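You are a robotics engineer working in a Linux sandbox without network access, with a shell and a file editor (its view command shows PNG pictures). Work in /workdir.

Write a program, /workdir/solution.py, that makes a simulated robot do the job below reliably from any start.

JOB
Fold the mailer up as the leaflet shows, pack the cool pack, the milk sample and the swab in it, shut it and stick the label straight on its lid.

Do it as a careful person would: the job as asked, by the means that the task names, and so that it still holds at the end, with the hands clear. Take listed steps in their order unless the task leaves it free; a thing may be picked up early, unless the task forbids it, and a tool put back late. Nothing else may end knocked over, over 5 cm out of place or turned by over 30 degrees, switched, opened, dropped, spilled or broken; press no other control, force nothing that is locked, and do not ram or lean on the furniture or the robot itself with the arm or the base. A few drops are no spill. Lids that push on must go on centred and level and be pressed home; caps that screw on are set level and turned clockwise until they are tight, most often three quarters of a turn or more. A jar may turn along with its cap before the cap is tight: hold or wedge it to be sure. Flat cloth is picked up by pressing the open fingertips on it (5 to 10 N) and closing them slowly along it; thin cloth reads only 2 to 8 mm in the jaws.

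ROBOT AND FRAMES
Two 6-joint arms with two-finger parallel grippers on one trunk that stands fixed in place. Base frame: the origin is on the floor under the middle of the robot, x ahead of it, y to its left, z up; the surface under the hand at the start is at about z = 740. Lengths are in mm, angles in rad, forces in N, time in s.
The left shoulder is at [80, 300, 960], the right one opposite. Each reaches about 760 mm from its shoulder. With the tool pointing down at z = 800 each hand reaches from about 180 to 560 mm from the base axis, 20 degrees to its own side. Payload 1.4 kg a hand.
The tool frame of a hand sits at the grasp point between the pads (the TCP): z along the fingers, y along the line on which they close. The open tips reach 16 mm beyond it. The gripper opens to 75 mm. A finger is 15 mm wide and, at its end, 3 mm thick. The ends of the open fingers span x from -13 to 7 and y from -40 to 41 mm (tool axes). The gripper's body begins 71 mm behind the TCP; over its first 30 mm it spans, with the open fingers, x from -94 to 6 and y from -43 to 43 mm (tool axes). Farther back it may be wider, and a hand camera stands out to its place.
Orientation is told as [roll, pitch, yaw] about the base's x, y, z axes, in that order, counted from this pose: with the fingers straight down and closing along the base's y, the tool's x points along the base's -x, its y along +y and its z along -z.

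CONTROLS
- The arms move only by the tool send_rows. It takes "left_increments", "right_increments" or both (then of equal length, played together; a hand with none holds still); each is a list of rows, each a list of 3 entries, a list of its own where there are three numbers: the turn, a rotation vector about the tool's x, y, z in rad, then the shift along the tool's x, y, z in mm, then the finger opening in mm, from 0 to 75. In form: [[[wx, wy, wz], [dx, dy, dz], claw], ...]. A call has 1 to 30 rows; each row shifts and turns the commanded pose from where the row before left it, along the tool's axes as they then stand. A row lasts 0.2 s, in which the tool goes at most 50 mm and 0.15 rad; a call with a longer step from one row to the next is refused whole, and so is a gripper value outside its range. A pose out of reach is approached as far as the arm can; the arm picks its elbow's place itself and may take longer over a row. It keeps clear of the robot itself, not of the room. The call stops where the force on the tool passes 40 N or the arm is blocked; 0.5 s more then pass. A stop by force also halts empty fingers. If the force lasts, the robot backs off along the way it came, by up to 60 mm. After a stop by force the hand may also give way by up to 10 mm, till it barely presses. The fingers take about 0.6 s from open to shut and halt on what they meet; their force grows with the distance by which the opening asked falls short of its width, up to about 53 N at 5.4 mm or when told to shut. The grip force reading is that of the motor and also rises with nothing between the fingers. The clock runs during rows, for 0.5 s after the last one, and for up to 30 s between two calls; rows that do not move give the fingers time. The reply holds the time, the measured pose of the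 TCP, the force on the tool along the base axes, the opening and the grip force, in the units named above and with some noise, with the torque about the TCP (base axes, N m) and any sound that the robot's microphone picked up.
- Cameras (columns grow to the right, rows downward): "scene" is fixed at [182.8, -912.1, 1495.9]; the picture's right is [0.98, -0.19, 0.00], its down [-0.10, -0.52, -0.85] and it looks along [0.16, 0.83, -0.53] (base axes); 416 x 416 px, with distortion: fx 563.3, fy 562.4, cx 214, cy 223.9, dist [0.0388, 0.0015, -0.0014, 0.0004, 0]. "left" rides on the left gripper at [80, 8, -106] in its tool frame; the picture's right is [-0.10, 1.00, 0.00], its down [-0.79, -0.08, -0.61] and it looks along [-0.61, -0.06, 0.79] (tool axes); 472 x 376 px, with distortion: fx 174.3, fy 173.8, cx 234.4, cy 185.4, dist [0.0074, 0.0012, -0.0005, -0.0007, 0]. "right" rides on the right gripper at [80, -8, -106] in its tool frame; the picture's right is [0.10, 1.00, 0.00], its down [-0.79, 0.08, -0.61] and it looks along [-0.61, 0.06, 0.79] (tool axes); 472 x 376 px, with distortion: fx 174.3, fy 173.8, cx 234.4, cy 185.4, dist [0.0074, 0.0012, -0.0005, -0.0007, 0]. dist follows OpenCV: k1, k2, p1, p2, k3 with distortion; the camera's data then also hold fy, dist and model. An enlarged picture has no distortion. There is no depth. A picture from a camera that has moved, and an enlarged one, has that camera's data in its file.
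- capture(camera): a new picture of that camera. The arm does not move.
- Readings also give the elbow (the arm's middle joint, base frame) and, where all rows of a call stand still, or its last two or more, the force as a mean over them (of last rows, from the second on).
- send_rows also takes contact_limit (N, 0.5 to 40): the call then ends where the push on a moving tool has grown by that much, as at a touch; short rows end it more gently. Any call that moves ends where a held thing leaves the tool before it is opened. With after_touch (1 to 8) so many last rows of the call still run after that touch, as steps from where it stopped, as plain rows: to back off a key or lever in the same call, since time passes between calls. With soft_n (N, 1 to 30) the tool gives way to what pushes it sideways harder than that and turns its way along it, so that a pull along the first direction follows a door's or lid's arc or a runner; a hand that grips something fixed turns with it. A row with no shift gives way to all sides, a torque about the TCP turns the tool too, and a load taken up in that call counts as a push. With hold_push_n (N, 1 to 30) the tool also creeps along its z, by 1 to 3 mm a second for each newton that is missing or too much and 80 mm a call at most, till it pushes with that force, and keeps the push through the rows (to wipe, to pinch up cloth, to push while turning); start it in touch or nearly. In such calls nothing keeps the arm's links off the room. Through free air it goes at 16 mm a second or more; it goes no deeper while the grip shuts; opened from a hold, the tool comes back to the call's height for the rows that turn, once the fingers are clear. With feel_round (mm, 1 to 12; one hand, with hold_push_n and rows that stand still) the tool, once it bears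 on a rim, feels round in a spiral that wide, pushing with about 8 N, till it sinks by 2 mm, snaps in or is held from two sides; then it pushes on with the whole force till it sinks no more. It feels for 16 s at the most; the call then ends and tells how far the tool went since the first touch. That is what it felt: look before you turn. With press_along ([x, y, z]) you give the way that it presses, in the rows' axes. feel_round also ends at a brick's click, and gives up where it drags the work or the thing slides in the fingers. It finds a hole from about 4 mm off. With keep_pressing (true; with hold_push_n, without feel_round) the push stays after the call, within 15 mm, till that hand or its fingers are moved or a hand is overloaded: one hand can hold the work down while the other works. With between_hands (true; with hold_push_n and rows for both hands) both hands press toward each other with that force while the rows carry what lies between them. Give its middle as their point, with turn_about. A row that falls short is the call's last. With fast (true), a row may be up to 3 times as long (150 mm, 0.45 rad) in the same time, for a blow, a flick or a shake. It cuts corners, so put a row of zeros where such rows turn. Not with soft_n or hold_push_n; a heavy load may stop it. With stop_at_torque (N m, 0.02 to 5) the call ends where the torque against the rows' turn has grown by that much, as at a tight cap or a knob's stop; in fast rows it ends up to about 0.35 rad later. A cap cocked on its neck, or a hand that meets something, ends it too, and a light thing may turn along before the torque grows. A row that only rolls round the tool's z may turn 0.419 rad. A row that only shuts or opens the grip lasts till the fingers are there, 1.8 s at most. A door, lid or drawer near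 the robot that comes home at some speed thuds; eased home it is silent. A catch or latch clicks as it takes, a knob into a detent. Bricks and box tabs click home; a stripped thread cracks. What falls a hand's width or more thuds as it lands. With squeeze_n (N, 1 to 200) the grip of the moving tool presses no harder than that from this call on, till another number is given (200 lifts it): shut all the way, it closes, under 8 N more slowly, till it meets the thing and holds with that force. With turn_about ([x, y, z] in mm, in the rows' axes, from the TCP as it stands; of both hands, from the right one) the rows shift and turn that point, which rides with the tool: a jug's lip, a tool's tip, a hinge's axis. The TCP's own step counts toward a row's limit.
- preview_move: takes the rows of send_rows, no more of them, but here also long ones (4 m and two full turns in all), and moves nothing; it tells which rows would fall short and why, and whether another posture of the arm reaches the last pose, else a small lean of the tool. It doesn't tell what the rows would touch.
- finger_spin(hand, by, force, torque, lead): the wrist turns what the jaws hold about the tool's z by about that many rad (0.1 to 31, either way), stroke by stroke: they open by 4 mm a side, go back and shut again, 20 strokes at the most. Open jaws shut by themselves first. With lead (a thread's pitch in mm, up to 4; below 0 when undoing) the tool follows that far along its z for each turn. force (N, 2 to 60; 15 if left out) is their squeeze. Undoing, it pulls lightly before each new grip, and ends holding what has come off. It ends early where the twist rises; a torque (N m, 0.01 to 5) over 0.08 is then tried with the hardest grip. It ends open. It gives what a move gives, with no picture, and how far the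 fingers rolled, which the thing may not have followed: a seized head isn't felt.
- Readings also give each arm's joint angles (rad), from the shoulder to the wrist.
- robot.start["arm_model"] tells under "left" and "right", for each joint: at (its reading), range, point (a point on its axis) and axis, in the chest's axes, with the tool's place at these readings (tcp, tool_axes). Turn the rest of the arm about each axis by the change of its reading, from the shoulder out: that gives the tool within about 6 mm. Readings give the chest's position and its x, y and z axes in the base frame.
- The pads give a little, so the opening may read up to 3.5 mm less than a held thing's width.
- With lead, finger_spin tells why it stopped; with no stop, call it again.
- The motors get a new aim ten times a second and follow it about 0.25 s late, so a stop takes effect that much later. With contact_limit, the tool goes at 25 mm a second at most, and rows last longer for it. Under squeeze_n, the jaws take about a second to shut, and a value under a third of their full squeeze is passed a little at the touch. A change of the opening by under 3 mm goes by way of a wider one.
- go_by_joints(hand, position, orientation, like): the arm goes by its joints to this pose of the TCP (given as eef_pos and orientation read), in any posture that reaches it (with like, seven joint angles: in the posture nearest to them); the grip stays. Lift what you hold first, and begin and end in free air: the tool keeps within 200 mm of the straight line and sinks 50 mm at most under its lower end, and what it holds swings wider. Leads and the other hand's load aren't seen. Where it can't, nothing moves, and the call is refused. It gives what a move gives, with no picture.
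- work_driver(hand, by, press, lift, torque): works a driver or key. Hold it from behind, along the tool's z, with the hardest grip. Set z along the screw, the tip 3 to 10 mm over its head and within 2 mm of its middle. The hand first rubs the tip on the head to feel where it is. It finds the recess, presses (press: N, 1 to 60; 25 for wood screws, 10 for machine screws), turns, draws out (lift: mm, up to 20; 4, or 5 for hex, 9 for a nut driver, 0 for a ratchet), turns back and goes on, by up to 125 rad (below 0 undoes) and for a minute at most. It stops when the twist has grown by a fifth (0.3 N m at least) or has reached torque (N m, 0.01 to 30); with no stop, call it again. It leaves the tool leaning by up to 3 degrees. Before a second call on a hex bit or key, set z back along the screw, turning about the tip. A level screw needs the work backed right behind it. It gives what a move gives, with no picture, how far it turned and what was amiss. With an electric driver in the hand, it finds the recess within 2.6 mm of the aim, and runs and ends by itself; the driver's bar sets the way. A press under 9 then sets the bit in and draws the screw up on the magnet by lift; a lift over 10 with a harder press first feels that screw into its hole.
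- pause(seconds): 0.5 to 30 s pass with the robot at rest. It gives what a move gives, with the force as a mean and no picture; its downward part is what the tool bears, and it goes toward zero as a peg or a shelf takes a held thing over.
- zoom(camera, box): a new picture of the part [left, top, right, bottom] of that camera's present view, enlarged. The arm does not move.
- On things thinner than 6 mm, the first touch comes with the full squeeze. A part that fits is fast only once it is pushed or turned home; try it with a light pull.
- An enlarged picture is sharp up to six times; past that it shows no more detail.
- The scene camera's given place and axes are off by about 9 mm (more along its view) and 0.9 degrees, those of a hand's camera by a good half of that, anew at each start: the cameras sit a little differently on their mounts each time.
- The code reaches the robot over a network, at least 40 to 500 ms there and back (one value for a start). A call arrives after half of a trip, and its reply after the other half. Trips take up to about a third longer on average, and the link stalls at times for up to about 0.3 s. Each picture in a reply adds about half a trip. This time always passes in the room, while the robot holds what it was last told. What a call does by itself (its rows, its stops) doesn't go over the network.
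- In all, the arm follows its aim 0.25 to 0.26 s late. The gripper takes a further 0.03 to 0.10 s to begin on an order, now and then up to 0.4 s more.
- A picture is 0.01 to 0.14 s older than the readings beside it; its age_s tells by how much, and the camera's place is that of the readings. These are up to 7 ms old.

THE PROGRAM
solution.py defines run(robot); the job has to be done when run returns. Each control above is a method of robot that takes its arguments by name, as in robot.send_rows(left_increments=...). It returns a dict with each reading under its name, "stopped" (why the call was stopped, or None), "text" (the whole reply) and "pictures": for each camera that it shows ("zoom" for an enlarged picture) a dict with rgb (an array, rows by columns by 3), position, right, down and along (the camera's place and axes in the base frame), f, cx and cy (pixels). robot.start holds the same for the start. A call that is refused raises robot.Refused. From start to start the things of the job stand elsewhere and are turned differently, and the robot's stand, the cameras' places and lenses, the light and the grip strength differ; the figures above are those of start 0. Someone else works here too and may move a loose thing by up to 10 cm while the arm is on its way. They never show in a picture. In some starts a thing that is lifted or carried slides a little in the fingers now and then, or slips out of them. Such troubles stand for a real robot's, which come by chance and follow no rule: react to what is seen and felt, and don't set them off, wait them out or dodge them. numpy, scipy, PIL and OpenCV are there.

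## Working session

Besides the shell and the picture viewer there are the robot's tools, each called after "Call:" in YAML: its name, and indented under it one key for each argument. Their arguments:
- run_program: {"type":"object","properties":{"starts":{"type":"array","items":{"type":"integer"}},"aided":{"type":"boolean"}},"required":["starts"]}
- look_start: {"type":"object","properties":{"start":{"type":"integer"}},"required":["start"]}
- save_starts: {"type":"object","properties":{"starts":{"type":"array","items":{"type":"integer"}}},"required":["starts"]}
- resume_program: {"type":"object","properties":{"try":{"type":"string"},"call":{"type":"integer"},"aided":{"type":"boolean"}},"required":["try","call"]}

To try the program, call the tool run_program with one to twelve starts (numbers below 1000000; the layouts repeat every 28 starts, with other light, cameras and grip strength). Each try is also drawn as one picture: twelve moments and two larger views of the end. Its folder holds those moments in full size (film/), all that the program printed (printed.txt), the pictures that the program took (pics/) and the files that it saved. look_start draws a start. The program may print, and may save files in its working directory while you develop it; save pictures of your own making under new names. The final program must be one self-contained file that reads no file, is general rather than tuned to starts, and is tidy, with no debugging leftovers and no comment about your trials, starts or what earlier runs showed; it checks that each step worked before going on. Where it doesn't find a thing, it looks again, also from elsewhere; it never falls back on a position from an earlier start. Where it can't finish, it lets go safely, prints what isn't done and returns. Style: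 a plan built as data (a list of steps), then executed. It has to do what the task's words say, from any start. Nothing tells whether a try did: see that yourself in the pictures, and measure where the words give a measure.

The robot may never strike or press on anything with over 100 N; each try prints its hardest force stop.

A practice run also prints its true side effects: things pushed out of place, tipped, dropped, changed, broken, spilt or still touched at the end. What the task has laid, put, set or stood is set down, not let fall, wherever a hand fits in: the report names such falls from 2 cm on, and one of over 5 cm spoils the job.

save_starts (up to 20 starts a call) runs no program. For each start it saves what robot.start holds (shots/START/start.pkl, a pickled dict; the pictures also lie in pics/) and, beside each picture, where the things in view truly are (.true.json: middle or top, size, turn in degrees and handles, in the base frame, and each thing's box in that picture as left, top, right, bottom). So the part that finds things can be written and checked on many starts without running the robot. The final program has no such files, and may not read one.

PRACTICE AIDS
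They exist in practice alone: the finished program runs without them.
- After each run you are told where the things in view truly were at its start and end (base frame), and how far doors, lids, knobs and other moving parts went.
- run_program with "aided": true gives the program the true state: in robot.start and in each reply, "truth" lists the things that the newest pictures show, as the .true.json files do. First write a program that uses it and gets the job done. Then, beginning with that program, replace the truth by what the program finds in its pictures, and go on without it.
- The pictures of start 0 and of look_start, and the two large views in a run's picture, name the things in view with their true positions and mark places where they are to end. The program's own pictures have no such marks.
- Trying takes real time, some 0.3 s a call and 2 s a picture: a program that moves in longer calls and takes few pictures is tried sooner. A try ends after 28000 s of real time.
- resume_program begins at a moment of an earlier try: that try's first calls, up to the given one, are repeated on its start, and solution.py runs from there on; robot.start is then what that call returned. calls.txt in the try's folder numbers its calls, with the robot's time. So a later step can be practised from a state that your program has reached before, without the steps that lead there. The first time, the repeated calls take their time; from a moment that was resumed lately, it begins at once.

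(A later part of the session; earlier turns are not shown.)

```bash
cd /workdir; for r in runs/102_start*; do echo "== $r"; awk '/## 13 /{f=1} /## 15 /{f=0} f' $r/log.txt | grep -v " pv \|travel" | grep "stand_strip\|roll_strip\|lock_strip\|!!" | grep -v "stopped in row 1 " | awk '/stand_strip/{last=$0; next} {if(last){print last; last=""}; print}' | cut -c1-150 | sed 's/; the commanded pose is now the measured one//' | head -14; done 2>&1 | head -170
```

```text
== runs/102_start168
493 stand_strip r[-8 -89 64]e[-0 2 4]g24.0 | M(-5,4,-2) rt=28 rbe=92 ri=28
495 roll_strip r[-8 -85 51]e[0 2 2]d30g18.0 | M(-5,5,-2) rt=98 rbe=90 ri=38
 !! ['heard: click, click']
497 roll_strip r[-2 -84 16]e[6 2 5]d17g9.7 | M(-1,6,-1) rt=82 ri=98
498 lock_strip r[-7 -88 75]e[1 -2 -1]g22.0 | M(-1,6,-2) ri=96
499 lock_strip r[-7 -88 68]e[1 -2 1]g2.2 | M(-1,6,-2) 
500 lock_strip r[-11 -90 62]e[-3 -4 -0]d31g2.1 | M(-2,6,-1) rt=84
524 stand_strip l[-9 88 67]e[-1 -3 7]d12g24.5 | M(2,-1,-1) li=39 lt=19 lfe=94 lbe=92
525 roll_strip l[-8 86 53]e[0 -2 5]d25g18.2 | M(2,-1,-1) li=41 lt=88
 !! ['heard: click, click']
527 roll_strip l[-10 87 15]e[-2 1 4]g10.8 | M(2,-1,-1) li=100 lt=81 lfe=90 lbe=90
528 lock_strip l[-9 85 78]e[-1 -1 2]g21.8 | M(2,-1,-1) 
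529 lock_strip l[-9 86 70]e[-1 0 3]g4.0 | M(2,-1,-1) 
530 lock_strip l[-15 88 62]e[-7 2 -0]d32g3.9 | M(2,-1,-1) 
== runs/102_start169
539 stand_strip r[-7 -91 62]e[1 -0 1]g23.6 | M(-3,7,-2) ro=91 rbe=95 rt=18 ri=21 rfe=95 rw=-6
541 roll_strip r[-6 -81 55]e[2 7 7]d36g18.7 | M(-1,12,-3) rt=97 ri=19
 !! ['heard: click, click']
543 roll_strip r[-4 -82 15]e[4 4 4]d18g9.5 | M(-0,7,-1) rbe=90 rt=82 ri=99 rfe=90 lbe=78
544 lock_strip r[-8 -86 75]e[-0 -0 -1]g22.1 | M(-2,6,-2) ri=96 rw=-1
545 lock_strip r[-7 -86 67]e[1 -0 0]g3.0 | M(-2,6,-2) 
546 lock_strip r[-12 -88 61]e[-4 -2 -1]d34g3.0 | M(-2,6,-2) rt=90 ri=90
584 stand_strip l[-5 88 62]e[3 -3 2]g24.0 | M(2,-3,-2) li=26 lt=43 lo=92 lfe=116 lbe=106
585 roll_strip l[-5 81 54]e[3 -6 6]d30g20.0 | M(3,-4,-2) li=35 lt=78 lfe=105 lbe=100
 !! ['heard: click, click']
587 roll_strip l[-10 86 13]e[-2 -0 2]g11.0 | M(3,-4,-3) li=100 lt=81 lfe=90 lbe=90
588 lock_strip l[-6 84 75]e[2 -2 -1]g21.5 | M(3,-4,-3) lo=90
589 lock_strip l[-7 84 67]e[1 -1 0]g3.3 | M(3,-4,-3) 
590 lock_strip l[-12 87 59]e[-4 1 -3]d34g3.6 | M(3,-4,-3) li=98
== runs/102_start170
705 stand_strip r[-7 -86 67]e[1 5 6]d15g23.9 | M(-7,1,-3) ro=90 rt=23 ri=32
 !! ['stopped in row 5 (right hand): the held thing left the tool']
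708 roll_strip r[-8 -84 51]e[0 4 2]d28g18.5 | M(-6,3,-4) lbe=83 rt=98 ri=28
 !! ['heard: click, click']
710 roll_strip r[-7 -87 13]e[1 -0 2]g10.9 | M(-5,1,-3) rt=81 ri=100
711 lock_strip r[-10 -90 71]e[-2 -4 -5]g21.7 | M(-6,-1,-4) rt=83 ri=97
712 lock_strip r[-10 -88 66]e[-2 -3 -1]g3.5 | M(-6,-1,-4) 
713 lock_strip r[-13 -91 60]e[-5 -6 -2]d21g3.5 | M(-6,-1,-4) rt=94 ri=86
739 stand_strip l[-9 87 65]e[-1 -4 5]g24.1 | M(1,-2,-2) lbe=92 lt=30 lfe=92 li=32
 !! ['stopped in row 5 (left hand): the held thing left the tool']
741 roll_strip l[-9 84 50]e[-1 -4 2]d21g21.7 | M(2,-3,-2) lbe=90 front=86 lt=95 lfe=90 li=30
 !! ['heard: click, click']
743 roll_strip l[-15 85 9]e[-7 -1 -2]g10.2 | M(2,-3,-2) lt=80 li=101
744 lock_strip l[-12 86 73]e[-4 0 -3]g22.2 | M(2,-3,-2) 
== runs/102_start172
595 stand_strip r[-9 -89 67]e[-1 2 6]d14g24.3 | M(-5,4,-4) ro=90 rt=19 ri=35 rw=-2
597 roll_strip r[-9 -82 55]e[-1 5 7]d36g18.7 | M(-4,6,-3) rt=84 ri=34
 !! ['heard: click, click']
599 roll_strip r[-5 -84 20]e[3 3 9]d20g10.6 | M(-2,7,-2) rt=80 ri=100
600 lock_strip r[-8 -86 78]e[-0 -0 2]g22.1 | M(-3,6,-3) rt=82 ri=98
601 lock_strip r[-9 -85 72]e[-1 1 5]g3.9 | M(-3,6,-3) 
602 lock_strip r[-13 -88 63]e[-5 -2 1]d36g3.8 | M(-3,6,-3) rt=88 ri=92
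654 stand_strip l[-7 88 64]e[1 -3 4]g24.3 | M(1,-7,-2) li=13 lbe=91 lt=32 lo=90 front=86
655 roll_strip l[-8 82 53]e[-0 -6 5]d25g18.9 | M(1,-7,-2) li=20 lt=91
 !! ['heard: click, click']
657 roll_strip l[-10 83 11]e[-2 -4 0]d12g10.1 | M(1,-7,-2) li=98 lt=82
658 lock_strip l[-9 87 75]e[-1 1 -1]g22.0 | M(1,-7,-2) 
659 lock_strip l[-10 86 67]e[-2 1 0]g3.8 | M(1,-7,-2) 
660 lock_strip l[-15 87 60]e[-7 1 -2]d35g3.8 | M(1,-7,-2) li=92 lt=88
== runs/102_start175
389 stand_strip r[-10 -90 64]e[-2 1 4]g23.9 | M(-5,3,-4) rt=22 ri=27
 !! ['stopped in row 5 (right hand): the held thing left the tool']
392 roll_strip r[-7 -84 52]e[1 3 3]d27g18.2 | M(-2,6,-4) ro=88 rt=98 ri=27 rbe=89
 !! ['heard: click, click']
394 roll_strip r[-5 -83 11]e[3 4 0]d14g9.4 | M(1,5,-2) rfe=90 ro=90 rt=81 ri=99
395 lock_strip r[-11 -89 71]e[-3 -3 -5]g22.2 | M(-0,1,-2) rt=83 ri=96 lbe=75
396 lock_strip r[-10 -88 66]e[-2 -3 -1]g2.3 | M(0,1,-2) 
397 lock_strip r[-15 -92 57]e[-7 -7 -5]d24g2.1 | M(0,1,-2) rt=91 ri=89
423 stand_strip l[-9 87 64]e[-1 -4 4]g24.0 | M(-1,-2,-2) lfe=96 li=30 lt=37 lbe=94
 !! ['stopped in row 5 (left hand): the held thing left the tool']
425 roll_strip l[-10 88 48]e[-2 -0 0]d24g19.1 | M(-1,-2,-2) lfe=90 li=50 lt=92 lbe=90
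 !! ['heard: click, click']
427 roll_strip l[-14 90 12]e[-6 4 1]g11.0 | M(-0,-2,-2) li=99 lt=81
428 lock_strip l[-9 88 73]e[-1 2 -3]g22.1 | M(-0,-2,-2) li=97
== runs/102_start178
417 stand_strip r[-11 -91 64]e[-3 0 4]g23.9 | M(-3,3,-2) ro=90 rt=23 ri=27
419 roll_strip r[-11 -84 51]e[-3 4 3]d28g18.6 | M(-3,4,-2) ro=89 rbe=89 rt=98 ri=31
421 roll_strip r[-5 -83 17]e[3 3 6]d16g10.0 | M(0,6,-0) rt=78 ri=102
 !! ['heard: click, click']
422 lock_strip r[-9 -88 25]e[-1 -2 -1]g21.3 | M(-0,5,-0) rt=82 rfe=90 ri=98
423 lock_strip r[-17 -89 5]e[-9 -2 -2]g15.2 | M(1,2,1) rt=85 ri=94 lbe=74
424 lock_strip r[-10 -87 75]e[-2 -1 -1]g21.4 | M(1,2,1) 
425 lock_strip r[-10 -87 68]e[-2 -1 1]g3.1 | M(1,2,1) 
426 lock_strip r[-14 -89 62]e[-6 -4 0]d29g2.8 | M(1,2,1) rt=92 ri=88
450 stand_strip l[-8 89 66]e[-0 -2 6]d12g24.2 | M(-1,-4,-1) front=86 lo=90 lfe=91 lt=17 li=29 lbe=91
451 roll_strip l[-8 84 53]e[0 -3 5]d29g18.2 | M(-1,-5,-1) lfe=94 lt=91
 !! ['heard: click, click']
453 roll_strip l[-8 86 12]e[0 -0 1]g10.4 | M(-0,-5,-2) lfe=90 lt=83 li=98
454 lock_strip l[-7 88 75]e[1 2 -1]g21.6 | M(-1,-5,-1) li=96 lbe=90
== runs/102_start180
479 stand_strip r[-7 -91 62]e[1 0 2]g23.5 | M(-4,7,-3) ri=24 rt=17 rbe=93 rw=-5
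 !! ['stopped in row 5 (right hand): the held thing left the tool']
482 roll_strip r[-11 -83 48]e[-3 4 -0]d27g19.6 | M(-5,6,-3) ri=92 rt=56 rbe=89 ro=87 rfe=89
 !! ['stopped in row 13 (right hand): the held thing left the tool']
489 roll_strip r[-13 -84 7]e[-5 2 -4]g9.4 | M(-2,4,-1) ri=111 rt=69 ro=90
490 lock_strip r[-13 -89 74]e[-5 -3 -2]g21.6 | t2 M(-3,-4,-0) lbe=70 ri=69 rt=46 ro=83
501 stand_strip r[-6 -84 70]e[2 7 10]d18g23.2 | rt=35 rbe=91 rfe=91
 !! ['stopped in row 5 (right hand): the held thing left the tool']
505 roll_strip r[-10 -85 48]e[-2 2 -0]d26g18.8 | M(2,5,0) ri=108 rt=40 rbe=89 ro=88 rfe=89
507 roll_strip r[-16 -85 6]e[-8 1 -5]g9.8 | M(2,3,0) ri=120 rt=59 ro=90
508 lock_strip r[-11 -86 23]e[-3 0 -3]g20.7 | t1 M(4,-1,2) lbe=69 ri=116 rt=52
509 lock_strip r[-17 -90 4]e[-9 -3 -3]g14.5 | M(4,-1,2) ri=119 rt=58
510 lock_strip r[-12 -90 22]e[-4 -3 -4]g21.6 | t1 M(5,-4,3) rt=53
511 lock_strip r[-19 -85 4]e[-11 2 -3]g14.6 | M(6,8,1) lbe=71 rt=60
== runs/102_start181
510 stand_strip r[-12 -87 62]e[-4 4 1]g23.9 | M(-7,5,-5) ro=90 rbe=92 rt=32 ri=30 lbe=79
512 roll_strip r[-13 -85 46]e[-5 3 -2]d23g18.6 | M(-7,4,-4) ro=89 rbe=89 rt=98 rfe=90 ri=46
 !! ['heard: click, click']
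514 roll_strip r[-1 -83 17]e[7 4 6]d18g10.0 | M(-1,6,-1) ro=90 rt=81 ri=100 lbe=77
515 lock_strip r[-10 -86 74]e[-2 0 -2]g21.8 | M(-3,4,-2) ri=97
516 lock_strip r[-9 -85 67]e[-1 1 0]g3.7 | M(-3,4,-2) 
517 lock_strip r[-12 -86 61]e[-4 -0 -1]d32g3.6 | M(-3,4,-2) rt=93 ri=86
541 stand_strip l[-11 87 68]e[-3 -4 8]d13g24.3 | M(1,-3,-2) li=40 lt=14 lo=90
542 roll_strip l[-11 85 52]e[-3 -2 4]d25g18.5 | M(1,-3,-2) li=44 lt=86
 !! ['heard: click, click']
544 roll_strip l[-13 87 16]e[-5 1 5]g10.7 | M(1,-3,-2) li=99 lt=82
545 lock_strip l[-12 85 77]e[-4 -1 1]g21.6 | M(1,-3,-2) 
546 lock_strip l[-11 85 69]e[-3 -1 2]g2.9 | M(1,-3,-2) 
547 lock_strip l[-15 88 62]e[-7 3 0]d30g2.9 | M(1,-3,-2) li=89 lt=90
== runs/102_start188
457 stand_strip r[-12 -88 63]e[-4 3 3]g23.6 | M(-5,4,-3) rt=35 rbe=93 ri=30
459 roll_strip r[-14 -85 50]e[-6 3 2]d24g18.8 | M(-5,3,-4) ro=88 rt=91 rbe=90 ri=47 rfe=89
 !! ['heard: click, click']
461 roll_strip r[-8 -84 17]e[0 2 6]d14g10.0 | M(-2,5,-2) ro=90 rt=80 ri=100
462 lock_strip r[-11 -84 77]e[-3 2 1]g21.9 | M(-3,4,-3) ri=98
463 lock_strip r[-11 -84 70]e[-3 2 3]g2.4 | M(-3,4,-3) 
464 lock_strip r[-15 -85 64]e[-7 0 2]d30g2.3 | M(-3,4,-3) rt=90 ri=90
488 stand_strip l[-7 88 65]e[1 -3 4]g23.9 | M(-1,-1,-2) li=28 lt=39 lbe=101 lfe=106 front=86
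489 roll_strip l[-7 85 53]e[1 -3 5]d28g18.5 | M(-1,-1,-2) li=41 lt=91 lbe=94 lfe=95
 !! ['heard: click, click']
491 roll_strip l[-10 90 16]e[-2 3 5]g11.3 | M(-1,-2,-2) li=100 lt=81 lbe=90 lfe=90
492 lock_strip l[-9 85 76]e[-1 -1 0]g22.2 | M(-1,-2,-2) li=97
493 lock_strip l[-8 85 69]e[0 -1 2]g2.0 | M(-1,-2,-2) 
494 lock_strip l[-12 87 62]e[-4 2 0]d33g2.0 | M(-1,-2,-2) li=92 lt=88
== runs/102_start192
488 stand_strip r[-8 -88 63]e[0 3 3]g24.5 | M(-7,4,-4) rbe=96 ro=91 rt=42 ri=27 lbe=80 rfe=95
 !! ['stopped in row 5 (right hand): the held thing left the tool']
491 roll_strip r[-8 -86 49]e[0 2 1]d26g18.8 | M(-8,3,-5) rbe=89 ro=88 rt=92 ri=54 rfe=89
 !! ['heard: click, click']
493 roll_strip r[-3 -85 15]e[5 2 3]d15g10.1 | M(-3,4,-2) ro=90 rt=82 ri=98
494 lock_strip r[-10 -90 72]e[-2 -4 -4]g22.2 | M(-4,2,-3) rt=84 ri=96
495 lock_strip r[-10 -89 67]e[-2 -3 -0]g3.8 | M(-4,2,-3) 
496 lock_strip r[-14 -93 59]e[-6 -7 -3]d24g3.7 | M(-4,3,-3) rt=88 ri=92
536 stand_strip l[-9 86 64]e[-1 -5 3]g24.3 | M(1,-2,-1) li=29 lt=38 lfe=99 lbe=96
 !! ['stopped in row 5 (left hand): the held thing left the tool']
538 roll_strip l[-9 85 48]e[-1 -3 -0]d24g16.9 | M(2,-2,-1) li=59 lt=93 lfe=90 lbe=89
 !! ['heard: click, click']
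540 roll_strip l[-16 87 9]e[-8 1 -2]g10.2 | li=100 lt=80
541 lock_strip l[-10 87 73]e[-2 1 -3]g22.1 | 
== runs/102_start194
495 stand_strip r[-12 -85 66]e[-4 6 5]d13g24.4 | M(-11,5,-5) rbe=91 rt=30 ri=35
 !! ['stopped in row 5 (right hand): the held thing left the tool']
498 roll_strip r[-10 -84 51]e[-2 4 3]d28g18.3 | M(-9,6,-5) rbe=90 rt=99 ri=39 lbe=83
 !! ['heard: click, click']
500 roll_strip r[-4 -84 15]e[4 2 4]d15g9.6 | M(-5,5,-3) rt=81 ri=99 rfe=90 lbe=81
501 lock_strip r[-11 -88 73]e[-3 -2 -3]g21.6 | M(-6,4,-4) rt=83 ri=96
502 lock_strip r[-10 -88 66]e[-2 -2 -1]g3.6 | M(-6,4,-4) 
503 lock_strip r[-14 -92 58]e[-6 -6 -4]d26g3.6 | M(-6,4,-4) rt=91 ri=88
529 stand_strip l[-8 86 66]e[-0 -5 6]d12g24.0 | M(2,-2,-2) lfe=93 lo=91 lt=24 li=33 lbe=93
 !! ['stopped in row 5 (left hand): the held thing left the tool']
531 roll_strip l[-6 85 50]e[2 -3 2]d27g18.4 | M(4,-3,-2) lfe=90 lt=93 li=35 lbe=90
 !! ['heard: click, click']
533 roll_strip l[-15 87 9]e[-7 0 -3]g10.8 | M(4,-3,-2) lt=84 li=97
534 lock_strip l[-11 88 71]e[-3 2 -5]g22.6 | M(4,-3,-2) front=85
== runs/102_start195
522 stand_strip r[-7 -89 66]e[1 2 6]d13g24.0 | M(-4,3,-2) ro=90 rt=20 ri=32
 !! ['stopped in row 5 (right hand): the held thing left the tool']
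525 roll_strip r[-5 -85 51]e[3 3 2]d28g17.1 | M(-3,6,-1) ro=89 rt=98 ri=40
 !! ['heard: click, click']
```

```bash
cd /workdir; cat src/c_mailer.py | sed -n 1,177p; sed -n 1,140p src/d_rig.py
```

```text
# ---------------------------------------------------------------- the mailer

CARD = 2.8
CREASE_STIFFNESS = 0.026   # N mm for each mm of crease and each degree from its rest

Panel = namedtuple("Panel", "parent hinge out crease outline")


def mirrored(half):
    return half + [(u, -v) for u, v in reversed(half) if v]


def blank_panels():
    """Each panel as it lies in the flat blank; it folds up about hinge, across out."""
    notch = [(-109, 0), (-110.5, 5.5), (-114.5, 9.5), (-120, 11)]
    tuck_corner = [(273, 76), (281, 74.5), (288, 70), (292.5, 63), (294, 55)]
    panels = {
        "floor": (None, NONE, U, 0, mirrored([(-59, 90.6), (59, 90.6)])),
        "front": ("floor", -59 * U, -U, 177, mirrored(notch + [(-120, 88.5), (-59, 88.5)])),
        "back": ("floor", 59 * U, U, 177, mirrored([(59, 88.5), (120, 88.5)])),
        "lid": ("back", 120 * U, U, 162, mirrored([(120, 81), (235, 81)])),
        "tuck": ("lid", 235 * U, U, 152, mirrored([(235, 76)] + tuck_corner))}
    ear = [(62, 87.6), (118, 87.6), (116, 119), (101.5, 143.5), (66, 143.5), (62, 139.5)]
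    wing = [(124.5, 79.5), (126.5, 90), (131, 99), (141, 110), (156, 122), (175, 132.5),
            (213.5, 132.5), (231, 79.5)]
    for s in (1, -1):
        for name, parent, u, v, crease, outline in [
                ("front ear", "front", -90, 87.6, 56, [(-u, v) for u, v in ear]),
                ("back ear", "back", 90, 87.6, 56, ear),
                ("wing", "lid", 185, 79.5, 106, wing),
                ("outer", "floor", 0, 90.6, 122, [(-61, 90.6), (61, 90.6), (61, 151.3), (-61, 151.3)]),
                ("top", ("outer", s), 0, 151.3, 122, [(-59, 151.3), (59, 151.3), (57, 158.8), (-57, 158.8)]),
                ("inner", ("top", s), 0, 158.8, 114, [(-57, 158.8), (57, 158.8), (54, 219.5), (-54, 219.5)])]:
            panels[name, s] = (parent, vec(u, v * s, 0), V * s, crease, [(u, v * s) for u, v in outline])
    return {name: Panel(parent, hinge + UP * CARD / 2, out, crease, np.array(outline, float))
            for name, (parent, hinge, out, crease, outline) in panels.items()}


PANELS = blank_panels()
NAMES = list(PANELS)


def lineage(name):
    """A panel and those whose folding moves it."""
    return [name] + lineage(PANELS[name].parent) if name else []


def offspring(name):
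    """A panel and those that its folding moves."""
    return [other for other in NAMES if name in lineage(other)]


def strip(s):
    """The three panels that are rolled into the double wall on side s."""
    return [("outer", s), ("top", s), ("inner", s)]


# The folds in which a strip's three panels stay by themselves.
STRIP_LIFTED = [(0, top, inner) for top in range(0, 25, 4) for inner in (2, 12, 22) if top + inner < 36]
STRIP_SPRUNG = [(outer, *curl) for outer in range(5, 86, 5) for curl in ((10, 12), (30, 5), (42, 35), (50, 62))]
STRIP_LOCKED = (90, 90, 90)


def title(name):
    return name if isinstance(name, str) else ("left " if name[1] > 0 else "right ") + name[0]


def panel_points(outline, step=8):
    grid = lattice(outline.min(0) + step / 2, outline.max(0), step).reshape(-1, 2)
    rim = [spaced(a, b, step) for a, b in zip(outline, np.roll(outline, 1, 0))]
    flat = np.vstack([grid[within(outline, grid)]] + rim)
    return np.c_[flat, np.full(len(flat), CARD / 2)]


def blank_chart():
    """The number of the panel at each millimetre of the flat blank, counted from (-300, -300)."""
    chart = np.full((601, 601), -1, np.int32)
    for number, panel in enumerate(PANELS.values()):
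        cv2.fillPoly(chart, [(panel.outline[:, ::-1] + 300).round().astype(np.int32)], number)
    return chart


def panel_at(points, chart=blank_chart()):
    cells = (np.nan_to_num(points[..., :2]) + 300.5).clip(0, 600).astype(int)
    return chart[cells[..., 0], cells[..., 1]]


def blank_rims(step=7):
    """Points along the sides of all panels: the panel's number, the point and the way outward."""
    rims = []
    for number, panel in enumerate(PANELS.values()):
        for a, b in zip(panel.outline, np.roll(panel.outline, 1, 0)):
            out = unit(b - a)[::-1] * (1, -1)
            out = -out if within(panel.outline, np.array([(a + b) / 2 + out]))[0] else out
            count = int(norm(b - a) / step)
            rims += [(number, *(a + (b - a) * (i + 0.5) / count), CARD / 2, *out, 0) for i in range(count)]
    rims = np.array(rims)
    return rims[:, 0].astype(int), rims[:, 1:4], rims[:, 4:]


# The edges that an eye can see: each one's panel, its point, the way across it in the
# eye's view, and whether it has something other than the mailer behind it.
Edges = namedtuple("Edges", "panel point across lone")


class Mailer:
    """Where the mailer lies, and how far each of its panels is folded."""

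    POINTS = {name: panel_points(panel.outline) for name, panel in PANELS.items()}
    RIMS = blank_rims()
    MOVED_BY = np.array([[hinge in lineage(name) for hinge in NAMES] for name in NAMES])

    def __init__(self, place, angles=None):
        self.place = place
        self.angles = dict.fromkeys(PANELS, 0.0) | (angles or {})

    def bent(self, angles):
        return Mailer(self.place, self.angles | angles)

    def fold(self, name):
        panel = PANELS[name]
        R = about(cross(panel.out, UP), self.angles[name])
        return pose(panel.hinge - R @ panel.hinge, R)

    def frame(self, name):
        """Takes a point of the flat blank on this panel to the mailer's frame."""
        return self.frame(PANELS[name].parent) @ self.fold(name) if PANELS[name].parent else np.eye(4)

    def frames(self):
        """The frames of all panels, on the table."""
        frames = {None: self.place}
        for name, panel in PANELS.items():
            frames[name] = frames[panel.parent] @ self.fold(name)
        return np.array([frames[name] for name in NAMES])

    def points(self, panels=NAMES):
        return np.vstack([apply(frame, self.POINTS[name]) for frame, name in zip(self.frames(), NAMES) if name in panels])

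    def footprint(self, height):
        """Points of the mailer, in its own frame, that are lower than height."""
        points = apply(inverse(self.place), self.points()[::3])
        return points[points[:, 2] < height]

    def edges(self, eye, frames=None, panels=NAMES):
        frames = self.frames() if frames is None else frames
        chosen = np.isin(self.RIMS[0], [NAMES.index(name) for name in panels])
        panel, flat, out = (column[chosen] for column in self.RIMS)
        point, out = (np.einsum("nij,nj->ni", frames[panel, :3, :3], v) for v in (flat, out))
        point, normal = point + frames[panel, :3, 3], frames[panel, :3, 2]
        facing = (unit(eye - point) * normal).sum(1)
        point += normal * np.sign(facing)[:, None] * CARD / 2
        across = unit(cross(cross(normal, out), point - eye))
        across *= np.sign((across * out).sum(1))[:, None]
        depths = depth_along(frames, eye, point + 3 * across)
        behind, depth = depths.argmin(0), depths.min(0)
        flush = (depth < 8) & ((frames[behind, :3, 2] * normal).sum(1) > cos(25))
        keep = (depth > -5) & ~flush & (abs(facing) > 0.12)
        return Edges(panel[keep], point[keep], across[keep], np.isinf(depth[keep]))


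def chain_push(box, relaxed, p):
    """The push at p, on the tuck flap, that holds both it and the lid as they are in box."""
    levers, torques = [], []
    for flap in ("lid", "tuck"):
        angle, panel = box.angles[flap], PANELS[flap]
        levers.append(cross(-V, p - apply(box.frame(flap), panel.hinge)))
        torques.append(CREASE_STIFFNESS * panel.crease * min(angle - relaxed.angles[flap], 8 + 0.4 * angle))
    return np.linalg.pinv(levers) @ torques


def depth_along(frames, eye, points):
    """For each panel and point: how far beyond the point the ray from eye meets the panel."""
    rays = unit(points - eye) @ frames[:, :3, :3]
    start = (eye - frames[:, None, :3, 3]) @ frames[:, :3, :3]
    far = (CARD / 2 - start[..., 2]) / (rays[..., 2] + 1e-12)
    met = (panel_at(start + far[..., None] * rays) == np.arange(len(frames))[:, None]) & (far > 0)
    return np.where(met, far - np.linalg.norm(points - eye, axis=1), np.inf)
# ---------------------------------------------------------------- moving

# A waypoint of the fingertips; what is left out stays as it was.
At = namedtuple("At", "p R grip push", defaults=(None,) * 4)
# One row of a move: the pose asked for, the fingertips' aim, the opening and the push.
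Order = namedtuple("Order", "sent aim grip push")

HAND_GAP, LINK_GAP, THING_GAP = 18, 22, 14


def row_between(A, B, grip):
    change = inverse(A) @ B
    return [rotvec_of(change[:3, :3]).tolist(), change[:3, 3].tolist(), float(grip)]


def rows_needed(A, B, shift, turn):
    return max(norm(B[:3, 3] - A[:3, 3]) / shift, norm(rotvec_of(A[:3, :3].T @ B[:3, :3])) / turn)


def camera_place(picture):
    axes = np.array([picture["right"], picture["down"], picture["along"]]).T
    return pose(picture["position"], Rotation.from_matrix(axes).as_matrix())


class Rig:
    """Moves the fingertips along waypoints, and finds free routes between them."""

    def __init__(self, robot):
        self.robot, self.reading, self.clicks = robot, robot.start, 0
        self.left, self.right = Arm("left"), Arm("right")
        self.arm = {1: self.left, -1: self.right}
        self.lens = robot.start["pictures"]
        for arm in self.arm.values():
            arm.mount = inverse(self.read(arm)) @ camera_place(self.lens[arm.name])
            self.take_stock(arm)

    def call(self, name, **arguments):
        try:
            reply = getattr(self.robot, name)(**arguments)
        except self.robot.Refused as refusal:
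            raise Trouble(f"{name} was refused: {refusal}")
        if "left_eef_pos" in reply:
            self.reading = reply
        self.clicks += str(reply.get("heard", "")).count("click")
        return reply

    def picture(self, camera, box=None):
        if box is None:
            return self.call("capture", camera=camera)["pictures"][camera]
        return self.call("zoom", camera=camera, box=[int(side) for side in box])["pictures"]["zoom"]

    def read(self, arm):
        turn = Rotation.from_euler("xyz", self.reading[arm.name + "_orientation"])
        return pose(self.reading[arm.name + "_eef_pos"], turn.as_matrix() @ FINGERS_DOWN)

    def tip(self, arm):
        return arm.tip_at(arm.joints(self.read(arm)))

    def felt(self, arm):
        return arm.felt(self.read(arm))

    def width(self, arm):
        return self.reading[arm.name + "_gripper_width"]

    def take_stock(self, arm):
        arm.sent, arm.aim, arm.push = self.read(arm), self.tip(arm), NONE

    def joint_angles(self, arm):
        return np.delete(self.reading[arm.name + "_joint angles"], 2)

    def rein_in(self, arm):
        """After a stop it isn't known exactly what an arm was last told; this tells it anew.

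        An elbow that has snapped through is stretched and bent the right way again.
        """
        self.take_stock(arm)
        with suppress(Trouble):
            if (q := self.joint_angles(arm))[2] < FOREARM_BEND + 0.1:
                points = arm.chain(q)[1]
                out = unit(points[3] - points[1]) @ arm.sent[:3, :3]
                self.call("send_rows", **{arm.name + "_increments": [[[0, 0, 0], list(4 * out), arm.grip]] * 6})
                q = self.joint_angles(arm) + (0, -0.35, 0.6, -0.25, 0, 0)
                arm.sent, arm.aim = arm.chain(q)[0], arm.tip_at(q)
            turn = Rotation.from_matrix(arm.sent[:3, :3] @ FINGERS_DOWN.T)
            self.call("go_by_joints", hand=arm.name, position=list(arm.sent[:3, 3]),
                      orientation=list(turn.as_euler("xyz")), like=list(np.insert(q, 2, 0)))
            arm.astray = False

    def wait(self, seconds):
        self.call("pause", seconds=seconds)

    def move(self, paths, frame=np.eye(4), step=30, **options):
        """Plays each arm's waypoints (given in frame) together, step mm in a row at most."""
        now, orders = {arm: (arm.aim, arm.grip, arm.push) for arm in paths}, []
        for i in range(max(map(len, paths.values()))):
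            then, count = {}, 1
            for arm, (tip, grip, push) in now.items():
                at = paths[arm][min(i, len(paths[arm]) - 1)]
                then[arm] = (pose(tip[:3, 3] if at.p is None else apply(frame, at.p),
                                  tip[:3, :3] if at.R is None else frame[:3, :3] @ at.R),
                             grip if at.grip is None else at.grip,
                             push if at.push is None else frame[:3, :3] @ at.push)
                count = max(count, rows_needed(tip, then[arm][0], step, 0.12), norm(then[arm][2] - push) / 3)
            for t in np.linspace(0, 1, int(np.ceil(count - 1e-6)) + 1)[1:]:
                orders.append({})
                for arm in paths:
                    (A, g0, f0), (B, g1, f1) = now[arm], then[arm]
                    state = blend(A, B, t), g0 + (g1 - g0) * t, f0 + (f1 - f0) * t
                    orders[-1][arm] = Order(arm.command(*state), *state)
            now = then
        self.play(orders, options)

    def play(self, orders, options):
        """Sends the orders as rows.  A stop makes both arms forget what they were told."""
        while orders:
            rows, played = {arm.name + "_increments": [] for arm in orders[0]}, []
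            while orders and len(played) < 30:
                need = max(rows_needed(arm.sent, order.sent, 49, 0.145) for arm, order in orders[0].items())
                for arm, order in orders[0].items():
                    sent = blend(arm.sent, order.sent, 1 / max(np.ceil(need), 1))
                    rows[arm.name + "_increments"].append(row_between(arm.sent, sent, order.grip))
                    arm.sent, arm.aim, arm.grip, arm.push = order._replace(sent=sent)
                played.append(orders[0] if need > 1 else orders.pop(0))
            reply = self.call("send_rows", **rows, **options)
            stopped = reply["stopped"] or ("out of reach" if "out of reach" in reply["text"] else "")
            if stopped:
                idle = {arm: Order(arm.sent, arm.aim, arm.grip, arm.push) for arm in self.arm.values()}
                for arm in self.arm.values():
                    arm.astray = True
                    if reply["stopped"] or f"{arm.name} hand out of reach" in reply["text"]:
                        self.take_stock(arm)
                if "left the tool" not in stopped:
                    raise Trouble(f"a move ended early ({stopped})")
                done = int(re.search(r"row (\d+)", reply["text"])[1])
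                orders = [idle | order for order in played[min(done, len(played) - 1):] + orders]

    def beside(self, arm):
        partner = self.arm[-arm.side]
        return cKDTree(partner.outline(partner.aim, partner.grip)), partner.links(partner.aim)
```

```bash
cd /workdir; cat dev/full.py; ls dev runs/102_start180 | head -60; for r in runs/102_start*; do echo "== $r"; awk '/## 13 /{f=1} /## 14 /{f=0} f' $r/log.txt | grep -v " pv \|travel" | grep "back=\|hold_back\|rw=" | cut -c1-170 | head -9; done
```

```text
import sys; sys.path.insert(0,'/workdir/dev')
from h import *
@guarded
def run(robot):
    play_plan(begin(robot,cls=Watch))
dev:
__pycache__
base0.py
cal0.py
calib.pkl
dry.py
full.py
h.py
lid.py
prisetest.py
prisetest2.py
roll.py
scan.py
sol.py
vis0.py
x0.py
x1.py
x2.py

runs/102_start180:
brief.txt
calls.txt
film
film.png
final0604.pkl
log.txt
look0198.pkl
look0216.pkl
look0232.pkl
look0248.pkl
look0266.pkl
look0284.pkl
look0300.pkl
look0334.pkl
look0350.pkl
look0383.pkl
look0389.pkl
look0424.pkl
look0442.pkl
look0457.pkl
look0471.pkl
look0496.pkl
look0522.pkl
look0547.pkl
look0556.pkl
look0562.pkl
look0568.pkl
look0574.pkl
look0580.pkl
look0586.pkl
look0592.pkl
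look0598.pkl
pics
printed.txt
scan0132.pkl
scan0141.pkl
solution.py
state144.pkl
state198.pkl
state216.pkl
== runs/102_start168
475 swing_back r[58 -89 52]e[-0 -1 -0]g2.1 | M(-3,0,0) back=45
481 swing_back l[22 86 40]e[-1 -2 3]g1.9 | M(2,-4,2) back=91
482 hold_back l[20 96 38]e[-4 -1 0]d35g1.9 | t1 M(1,-4,1) lbe=74
## 485 look (1.0,0.9,0.1) drift3 back=91 | err front-5 
494 hold_back l[26 101 42]e[-1 2 3]g1.9 | M(-5,5,-2) rt=26 ri=26
505 hold_back l[24 76 42]e[1 -2 4]g1.9 | M(-4,-2,-2) lbe=103
506 release l[-2 72 82]e[-0 -1 3]g24.0 | M(-4,-2,-2) back=85 lbe=89
## 512 look (0.8,0.8,0.2) drift4 back=84 | err lbe+10 
== runs/102_start169
521 swing_back r[59 -89 52]e[-0 -1 -0]g1.7 | M(-2,-1,1) back=46
527 swing_back l[23 85 37]e[0 -3 -0]g2.0 | back=92
528 hold_back l[21 95 35]e[-2 -2 -3]d34g2.0 | M(-1,-2,-0) lbe=76
## 531 look (1.5,1.8,-0.1) drift2 back=92 | err front-6 
535 stand_strip r[-8 -100 87]e[0 -0 1] | M(-3,-1,-1) ro=79 rt=9 ri=24 rw=-2
538 stand_strip r[-8 -99 70]e[-0 -2 -3]g16.0 | t1 M(-5,2,-3) rw=-5
539 stand_strip r[-7 -91 62]e[1 -0 1]g23.6 | M(-3,7,-2) ro=91 rbe=95 rt=18 ri=21 rfe=95 rw=-6
540 hold_back l[29 101 40]e[4 2 0]g2.1 | M(-2,10,-3) rbe=98 rt=12 rfe=97 lbe=80
544 lock_strip r[-8 -86 75]e[-0 -0 -1]g22.1 | M(-2,6,-2) ri=96 rw=-1
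== runs/102_start170
687 swing_back r[59 -86 53]e[1 1 0]g2.3 | M(-4,-1,-0) back=41
693 swing_back l[25 89 40]e[3 2 3]g1.8 | M(-1,6,-2) back=87 lbe=93
694 hold_back l[23 97 38]e[-1 0 1]d42g2.1 | M(-1,5,-3) lbe=79
## 697 look (1.5,2.8,0.0) drift6 back=87 | err 
706 hold_back l[22 92 41]e[3 2 3]g2.0 | M(-7,1,-3) 
719 hold_back l[25 69 40]e[5 -3 3]g1.8 | M(-1,-4,-2) back=89 lbe=108
720 release l[-6 63 74]e[-1 -1 -1]g23.8 | M(-1,-6,-2) back=85 lbe=87
## 727 look (0.9,2.3,0.1) drift6 back=85 | err tuck+6 lbe+13 
== runs/102_start172
577 swing_back r[56 -89 53]e[-3 -1 1]g2.2 | back=46
584 hold_back l[17 98 33]e[-6 1 -5]d34g1.8 | M(2,-3,3) lbe=72
## 587 look (0.2,1.6,-0.1) drift4 back=91 | err front-10 rt+10 ri-12 
595 stand_strip r[-9 -89 67]e[-1 2 6]d14g24.3 | M(-5,4,-4) ro=90 rt=19 ri=35 rw=-2
596 hold_back l[25 102 37]e[-3 3 -2]g2.1 | M(-4,5,-3) rbe=91 ri=32
607 hold_back l[25 76 38]e[-2 -1 -0]g2.1 | t1 M(1,-3,-2) lbe=101
608 release l[1 72 79]e[-1 -0 -0]g24.0 | M(1,-4,-1) lbe=87 back=84
## 614 look (-1.9,2.1,0.4) drift3 back=84 | err front-6 lbe+12 
== runs/102_start175
371 swing_back r[58 -87 52]e[-1 0 -1]g2.0 | back=46
377 swing_back l[23 86 37]e[0 -2 -0]g2.0 | M(4,-7,2) back=91 lbe=87
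378 hold_back l[19 95 36]e[-5 -2 -2]d33g2.0 | t1 M(1,-6,3) lbe=72
## 381 look (0.3,1.6,0.5) drift6 back=90 | err front-4 lt+13 li-11 
390 hold_back l[29 100 38]e[-0 1 -0]g2.0 | M(-4,5,-5) rt=18 ri=25 lbe=77 rbe=91
403 hold_back l[23 80 40]e[1 -2 2]g2.0 | lbe=100
404 release l[-4 76 78]e[-1 -1 -1]g24.0 | back=84 lbe=89
## 411 look (1.1,0.7,-0.2) drift1 back=84 | err lbe+10 lt+12 li-11 
== runs/102_start178
400 swing_back r[57 -89 51]e[-1 -1 -2]g2.3 | M(-2,-2,0) back=46
405 swing_back l[24 89 39]e[1 2 2]g1.9 | back=91
406 hold_back l[23 99 37]e[-1 2 -1]d35g1.9 | t1 lbe=74
## 409 look (1.2,1.6,-0.0) drift1 back=91 | err front-6 
418 hold_back l[29 101 41]e[3 4 2]g1.9 | M(-3,5,-2) rbe=92 rt=20 ri=24
431 hold_back l[29 78 40]e[4 -0 2]g1.9 | M(0,-2,-1) back=90 lbe=102
432 release l[0 76 78]e[1 2 -1]g23.9 | M(1,-2,-1) back=84 lbe=89
## 438 look (-0.4,1.5,0.3) drift3 back=84 | err lbe+10 
== runs/102_start180
461 swing_back r[58 -86 54]e[-1 1 2]g2.3 | back=46
468 hold_back l[25 94 37]e[1 -3 -0]d38g2.0 | t2 M(12,-10,5) lo=2 lbe=70
## 471 look (0.1,2.7,0.7) drift16 back=92 | err lbe+4 rt+11 ri-12 
478 stand_strip r[-9 -96 74]e[-1 1 -0]g16.1 | t2 M(-5,0,-4) lbe=73 rw=-3
479 stand_strip r[-7 -91 62]e[1 0 2]g23.5 | M(-4,7,-3) ri=24 rt=17 rbe=93 rw=-5
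480 hold_back l[30 105 42]e[6 4 2]g2.0 | M(-3,10,-4) rt=11 rbe=97 ro=91 rfe=96
491 lift_off r[-9 -87 109]e[-1 -1 -2]g21.5 | t2 M(-3,-4,-0) ri=65 rt=43 ro=52 rw=-1
492 hold_back l[20 98 37]e[-2 -4 -1]d34g2.0 | t1 M(-2,-4,-1) 
502 hold_back l[29 103 41]e[3 -1 2]g2.0 | M(2,2,1) rbe=93 rfe=93
== runs/102_start181
492 swing_back r[55 -86 50]e[-3 1 -2]g2.1 | M(-2,-0,0) back=46
498 swing_back l[19 88 39]e[-4 0 1]g2.2 | back=90
499 hold_back l[17 97 37]e[-7 0 -1]d30g2.2 | lbe=75
## 502 look (1.7,1.7,0.4) drift2 back=91 | err front-8 
511 hold_back l[24 99 41]e[-3 3 2]g2.2 | M(-6,6,-4) rt=30
522 hold_back l[23 75 42]e[-2 -2 3]g2.2 | t1 M(-1,-2,-2) lbe=104
523 release l[-2 71 81]e[-3 0 2]g23.9 | M(-2,-3,-2) back=85 lbe=87
## 529 look (0.7,0.9,-0.1) drift4 back=85 | err front-4 lbe+11 
== runs/102_start188
440 swing_back r[55 -86 54]e[-3 2 1]g1.9 | M(0,2,0) back=46
445 swing_back l[24 88 39]e[2 0 2]g2.1 | M(0,1,-2) back=91
446 hold_back l[23 98 37]e[-1 0 0]d33g2.1 | M(0,1,-2) lbe=77
## 449 look (1.0,1.4,0.3) drift1 back=91 | err front-7 lt+9 li-10 rt+14 ri-12 
456 stand_strip r[-12 -95 72]e[-4 2 -1]g15.6 | t1 M(-5,2,-3) lbe=80 rw=-2
458 hold_back l[25 96 41]e[3 2 1]g2.1 | M(-4,5,-3) 
469 hold_back l[24 72 41]e[2 -3 3]g2.1 | M(-3,-4,-2) lbe=107
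470 release l[-4 67 78]e[-0 -1 -1]g24.0 | M(-4,-5,-2) lbe=91 back=84
## 476 look (-1.0,-0.4,-0.2) drift6 back=84 | err tuck+6 lbe+7 lt+9 li-10 
== runs/102_start192
470 swing_back r[59 -87 53]e[0 0 0]g2.2 | back=46
476 swing_back l[21 89 39]e[-1 1 1]g2.0 | M(-4,1,-1) back=91
477 hold_back l[20 97 37]e[-3 0 -1]d32g2.0 | M(-4,1,-0) lbe=76
## 480 look (2.2,2.0,-0.1) drift4 back=91 | err lt+9 rt+11 ri-10 
489 hold_back l[26 96 41]e[0 2 1]g2.0 | M(-6,5,-4) rt=39
502 hold_back l[26 74 40]e[2 -1 2]g2.0 | M(-1,-3,-1) lbe=106
## 510 look (0.6,2.3,0.4) drift4 back=84 | err lbe+11 lt+10 
== runs/102_start194
477 swing_back r[54 -85 54]e[-5 3 1]g2.2 | M(-1,3,0) back=45
483 swing_back l[17 89 36]e[-6 1 -1]g1.9 | M(-5,3,-1) back=89
484 hold_back l[15 98 34]e[-9 1 -4]d29g1.9 | M(-5,1,-1) lbe=76
## 487 look (2.7,0.1,-0.4) drift5 back=89 | err lt+12 li-10 rt+14 ri-13 
496 hold_back l[20 95 38]e[-6 3 -1]g1.9 | M(-11,5,-5) 
509 hold_back l[25 72 40]e[0 -3 1]g1.9 | t1 M(1,-2,-1) lbe=107
510 release l[-0 66 77]e[-1 -1 -1]g24.1 | M(1,-3,-1) back=84 lbe=88
## 517 look (0.9,0.6,0.2) drift3 back=84 | err lbe+11 lt+13 li-10 
== runs/102_start195
504 swing_back r[60 -88 54]e[1 -0 2]g1.7 | M(-2,-1,1) back=46
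510 swing_back l[24 85 38]e[2 -3 1]g1.7 | M(-1,-1,-2) back=91
511 hold_back l[22 94 35]e[-2 -3 -2]d35g1.7 | M(-2,-2,-1) lbe=77
## 514 look (1.8,0.9,-0.0) drift3 back=91 | err front-6 lt+15 li-12 rt+11 ri-12 
521 stand_strip r[-7 -97 76]e[1 0 2]g16.0 | t1 M(-4,2,-2) lbe=79 rw=-2
523 hold_back l[25 99 41]e[1 -1 1]g2.3 | M(-5,4,-2) rt=18 ri=29
536 hold_back l[24 76 39]e[0 -4 1]g2.3 | M(-1,-3,-1) lbe=103 back=90
537 release l[-2 73 77]e[-1 0 -1]g23.9 | M(-1,-3,-1) lbe=89 back=84
## 544 look (0.1,1.1,-0.3) drift3 back=84 | err lbe+11 lt+15 li-11 
```

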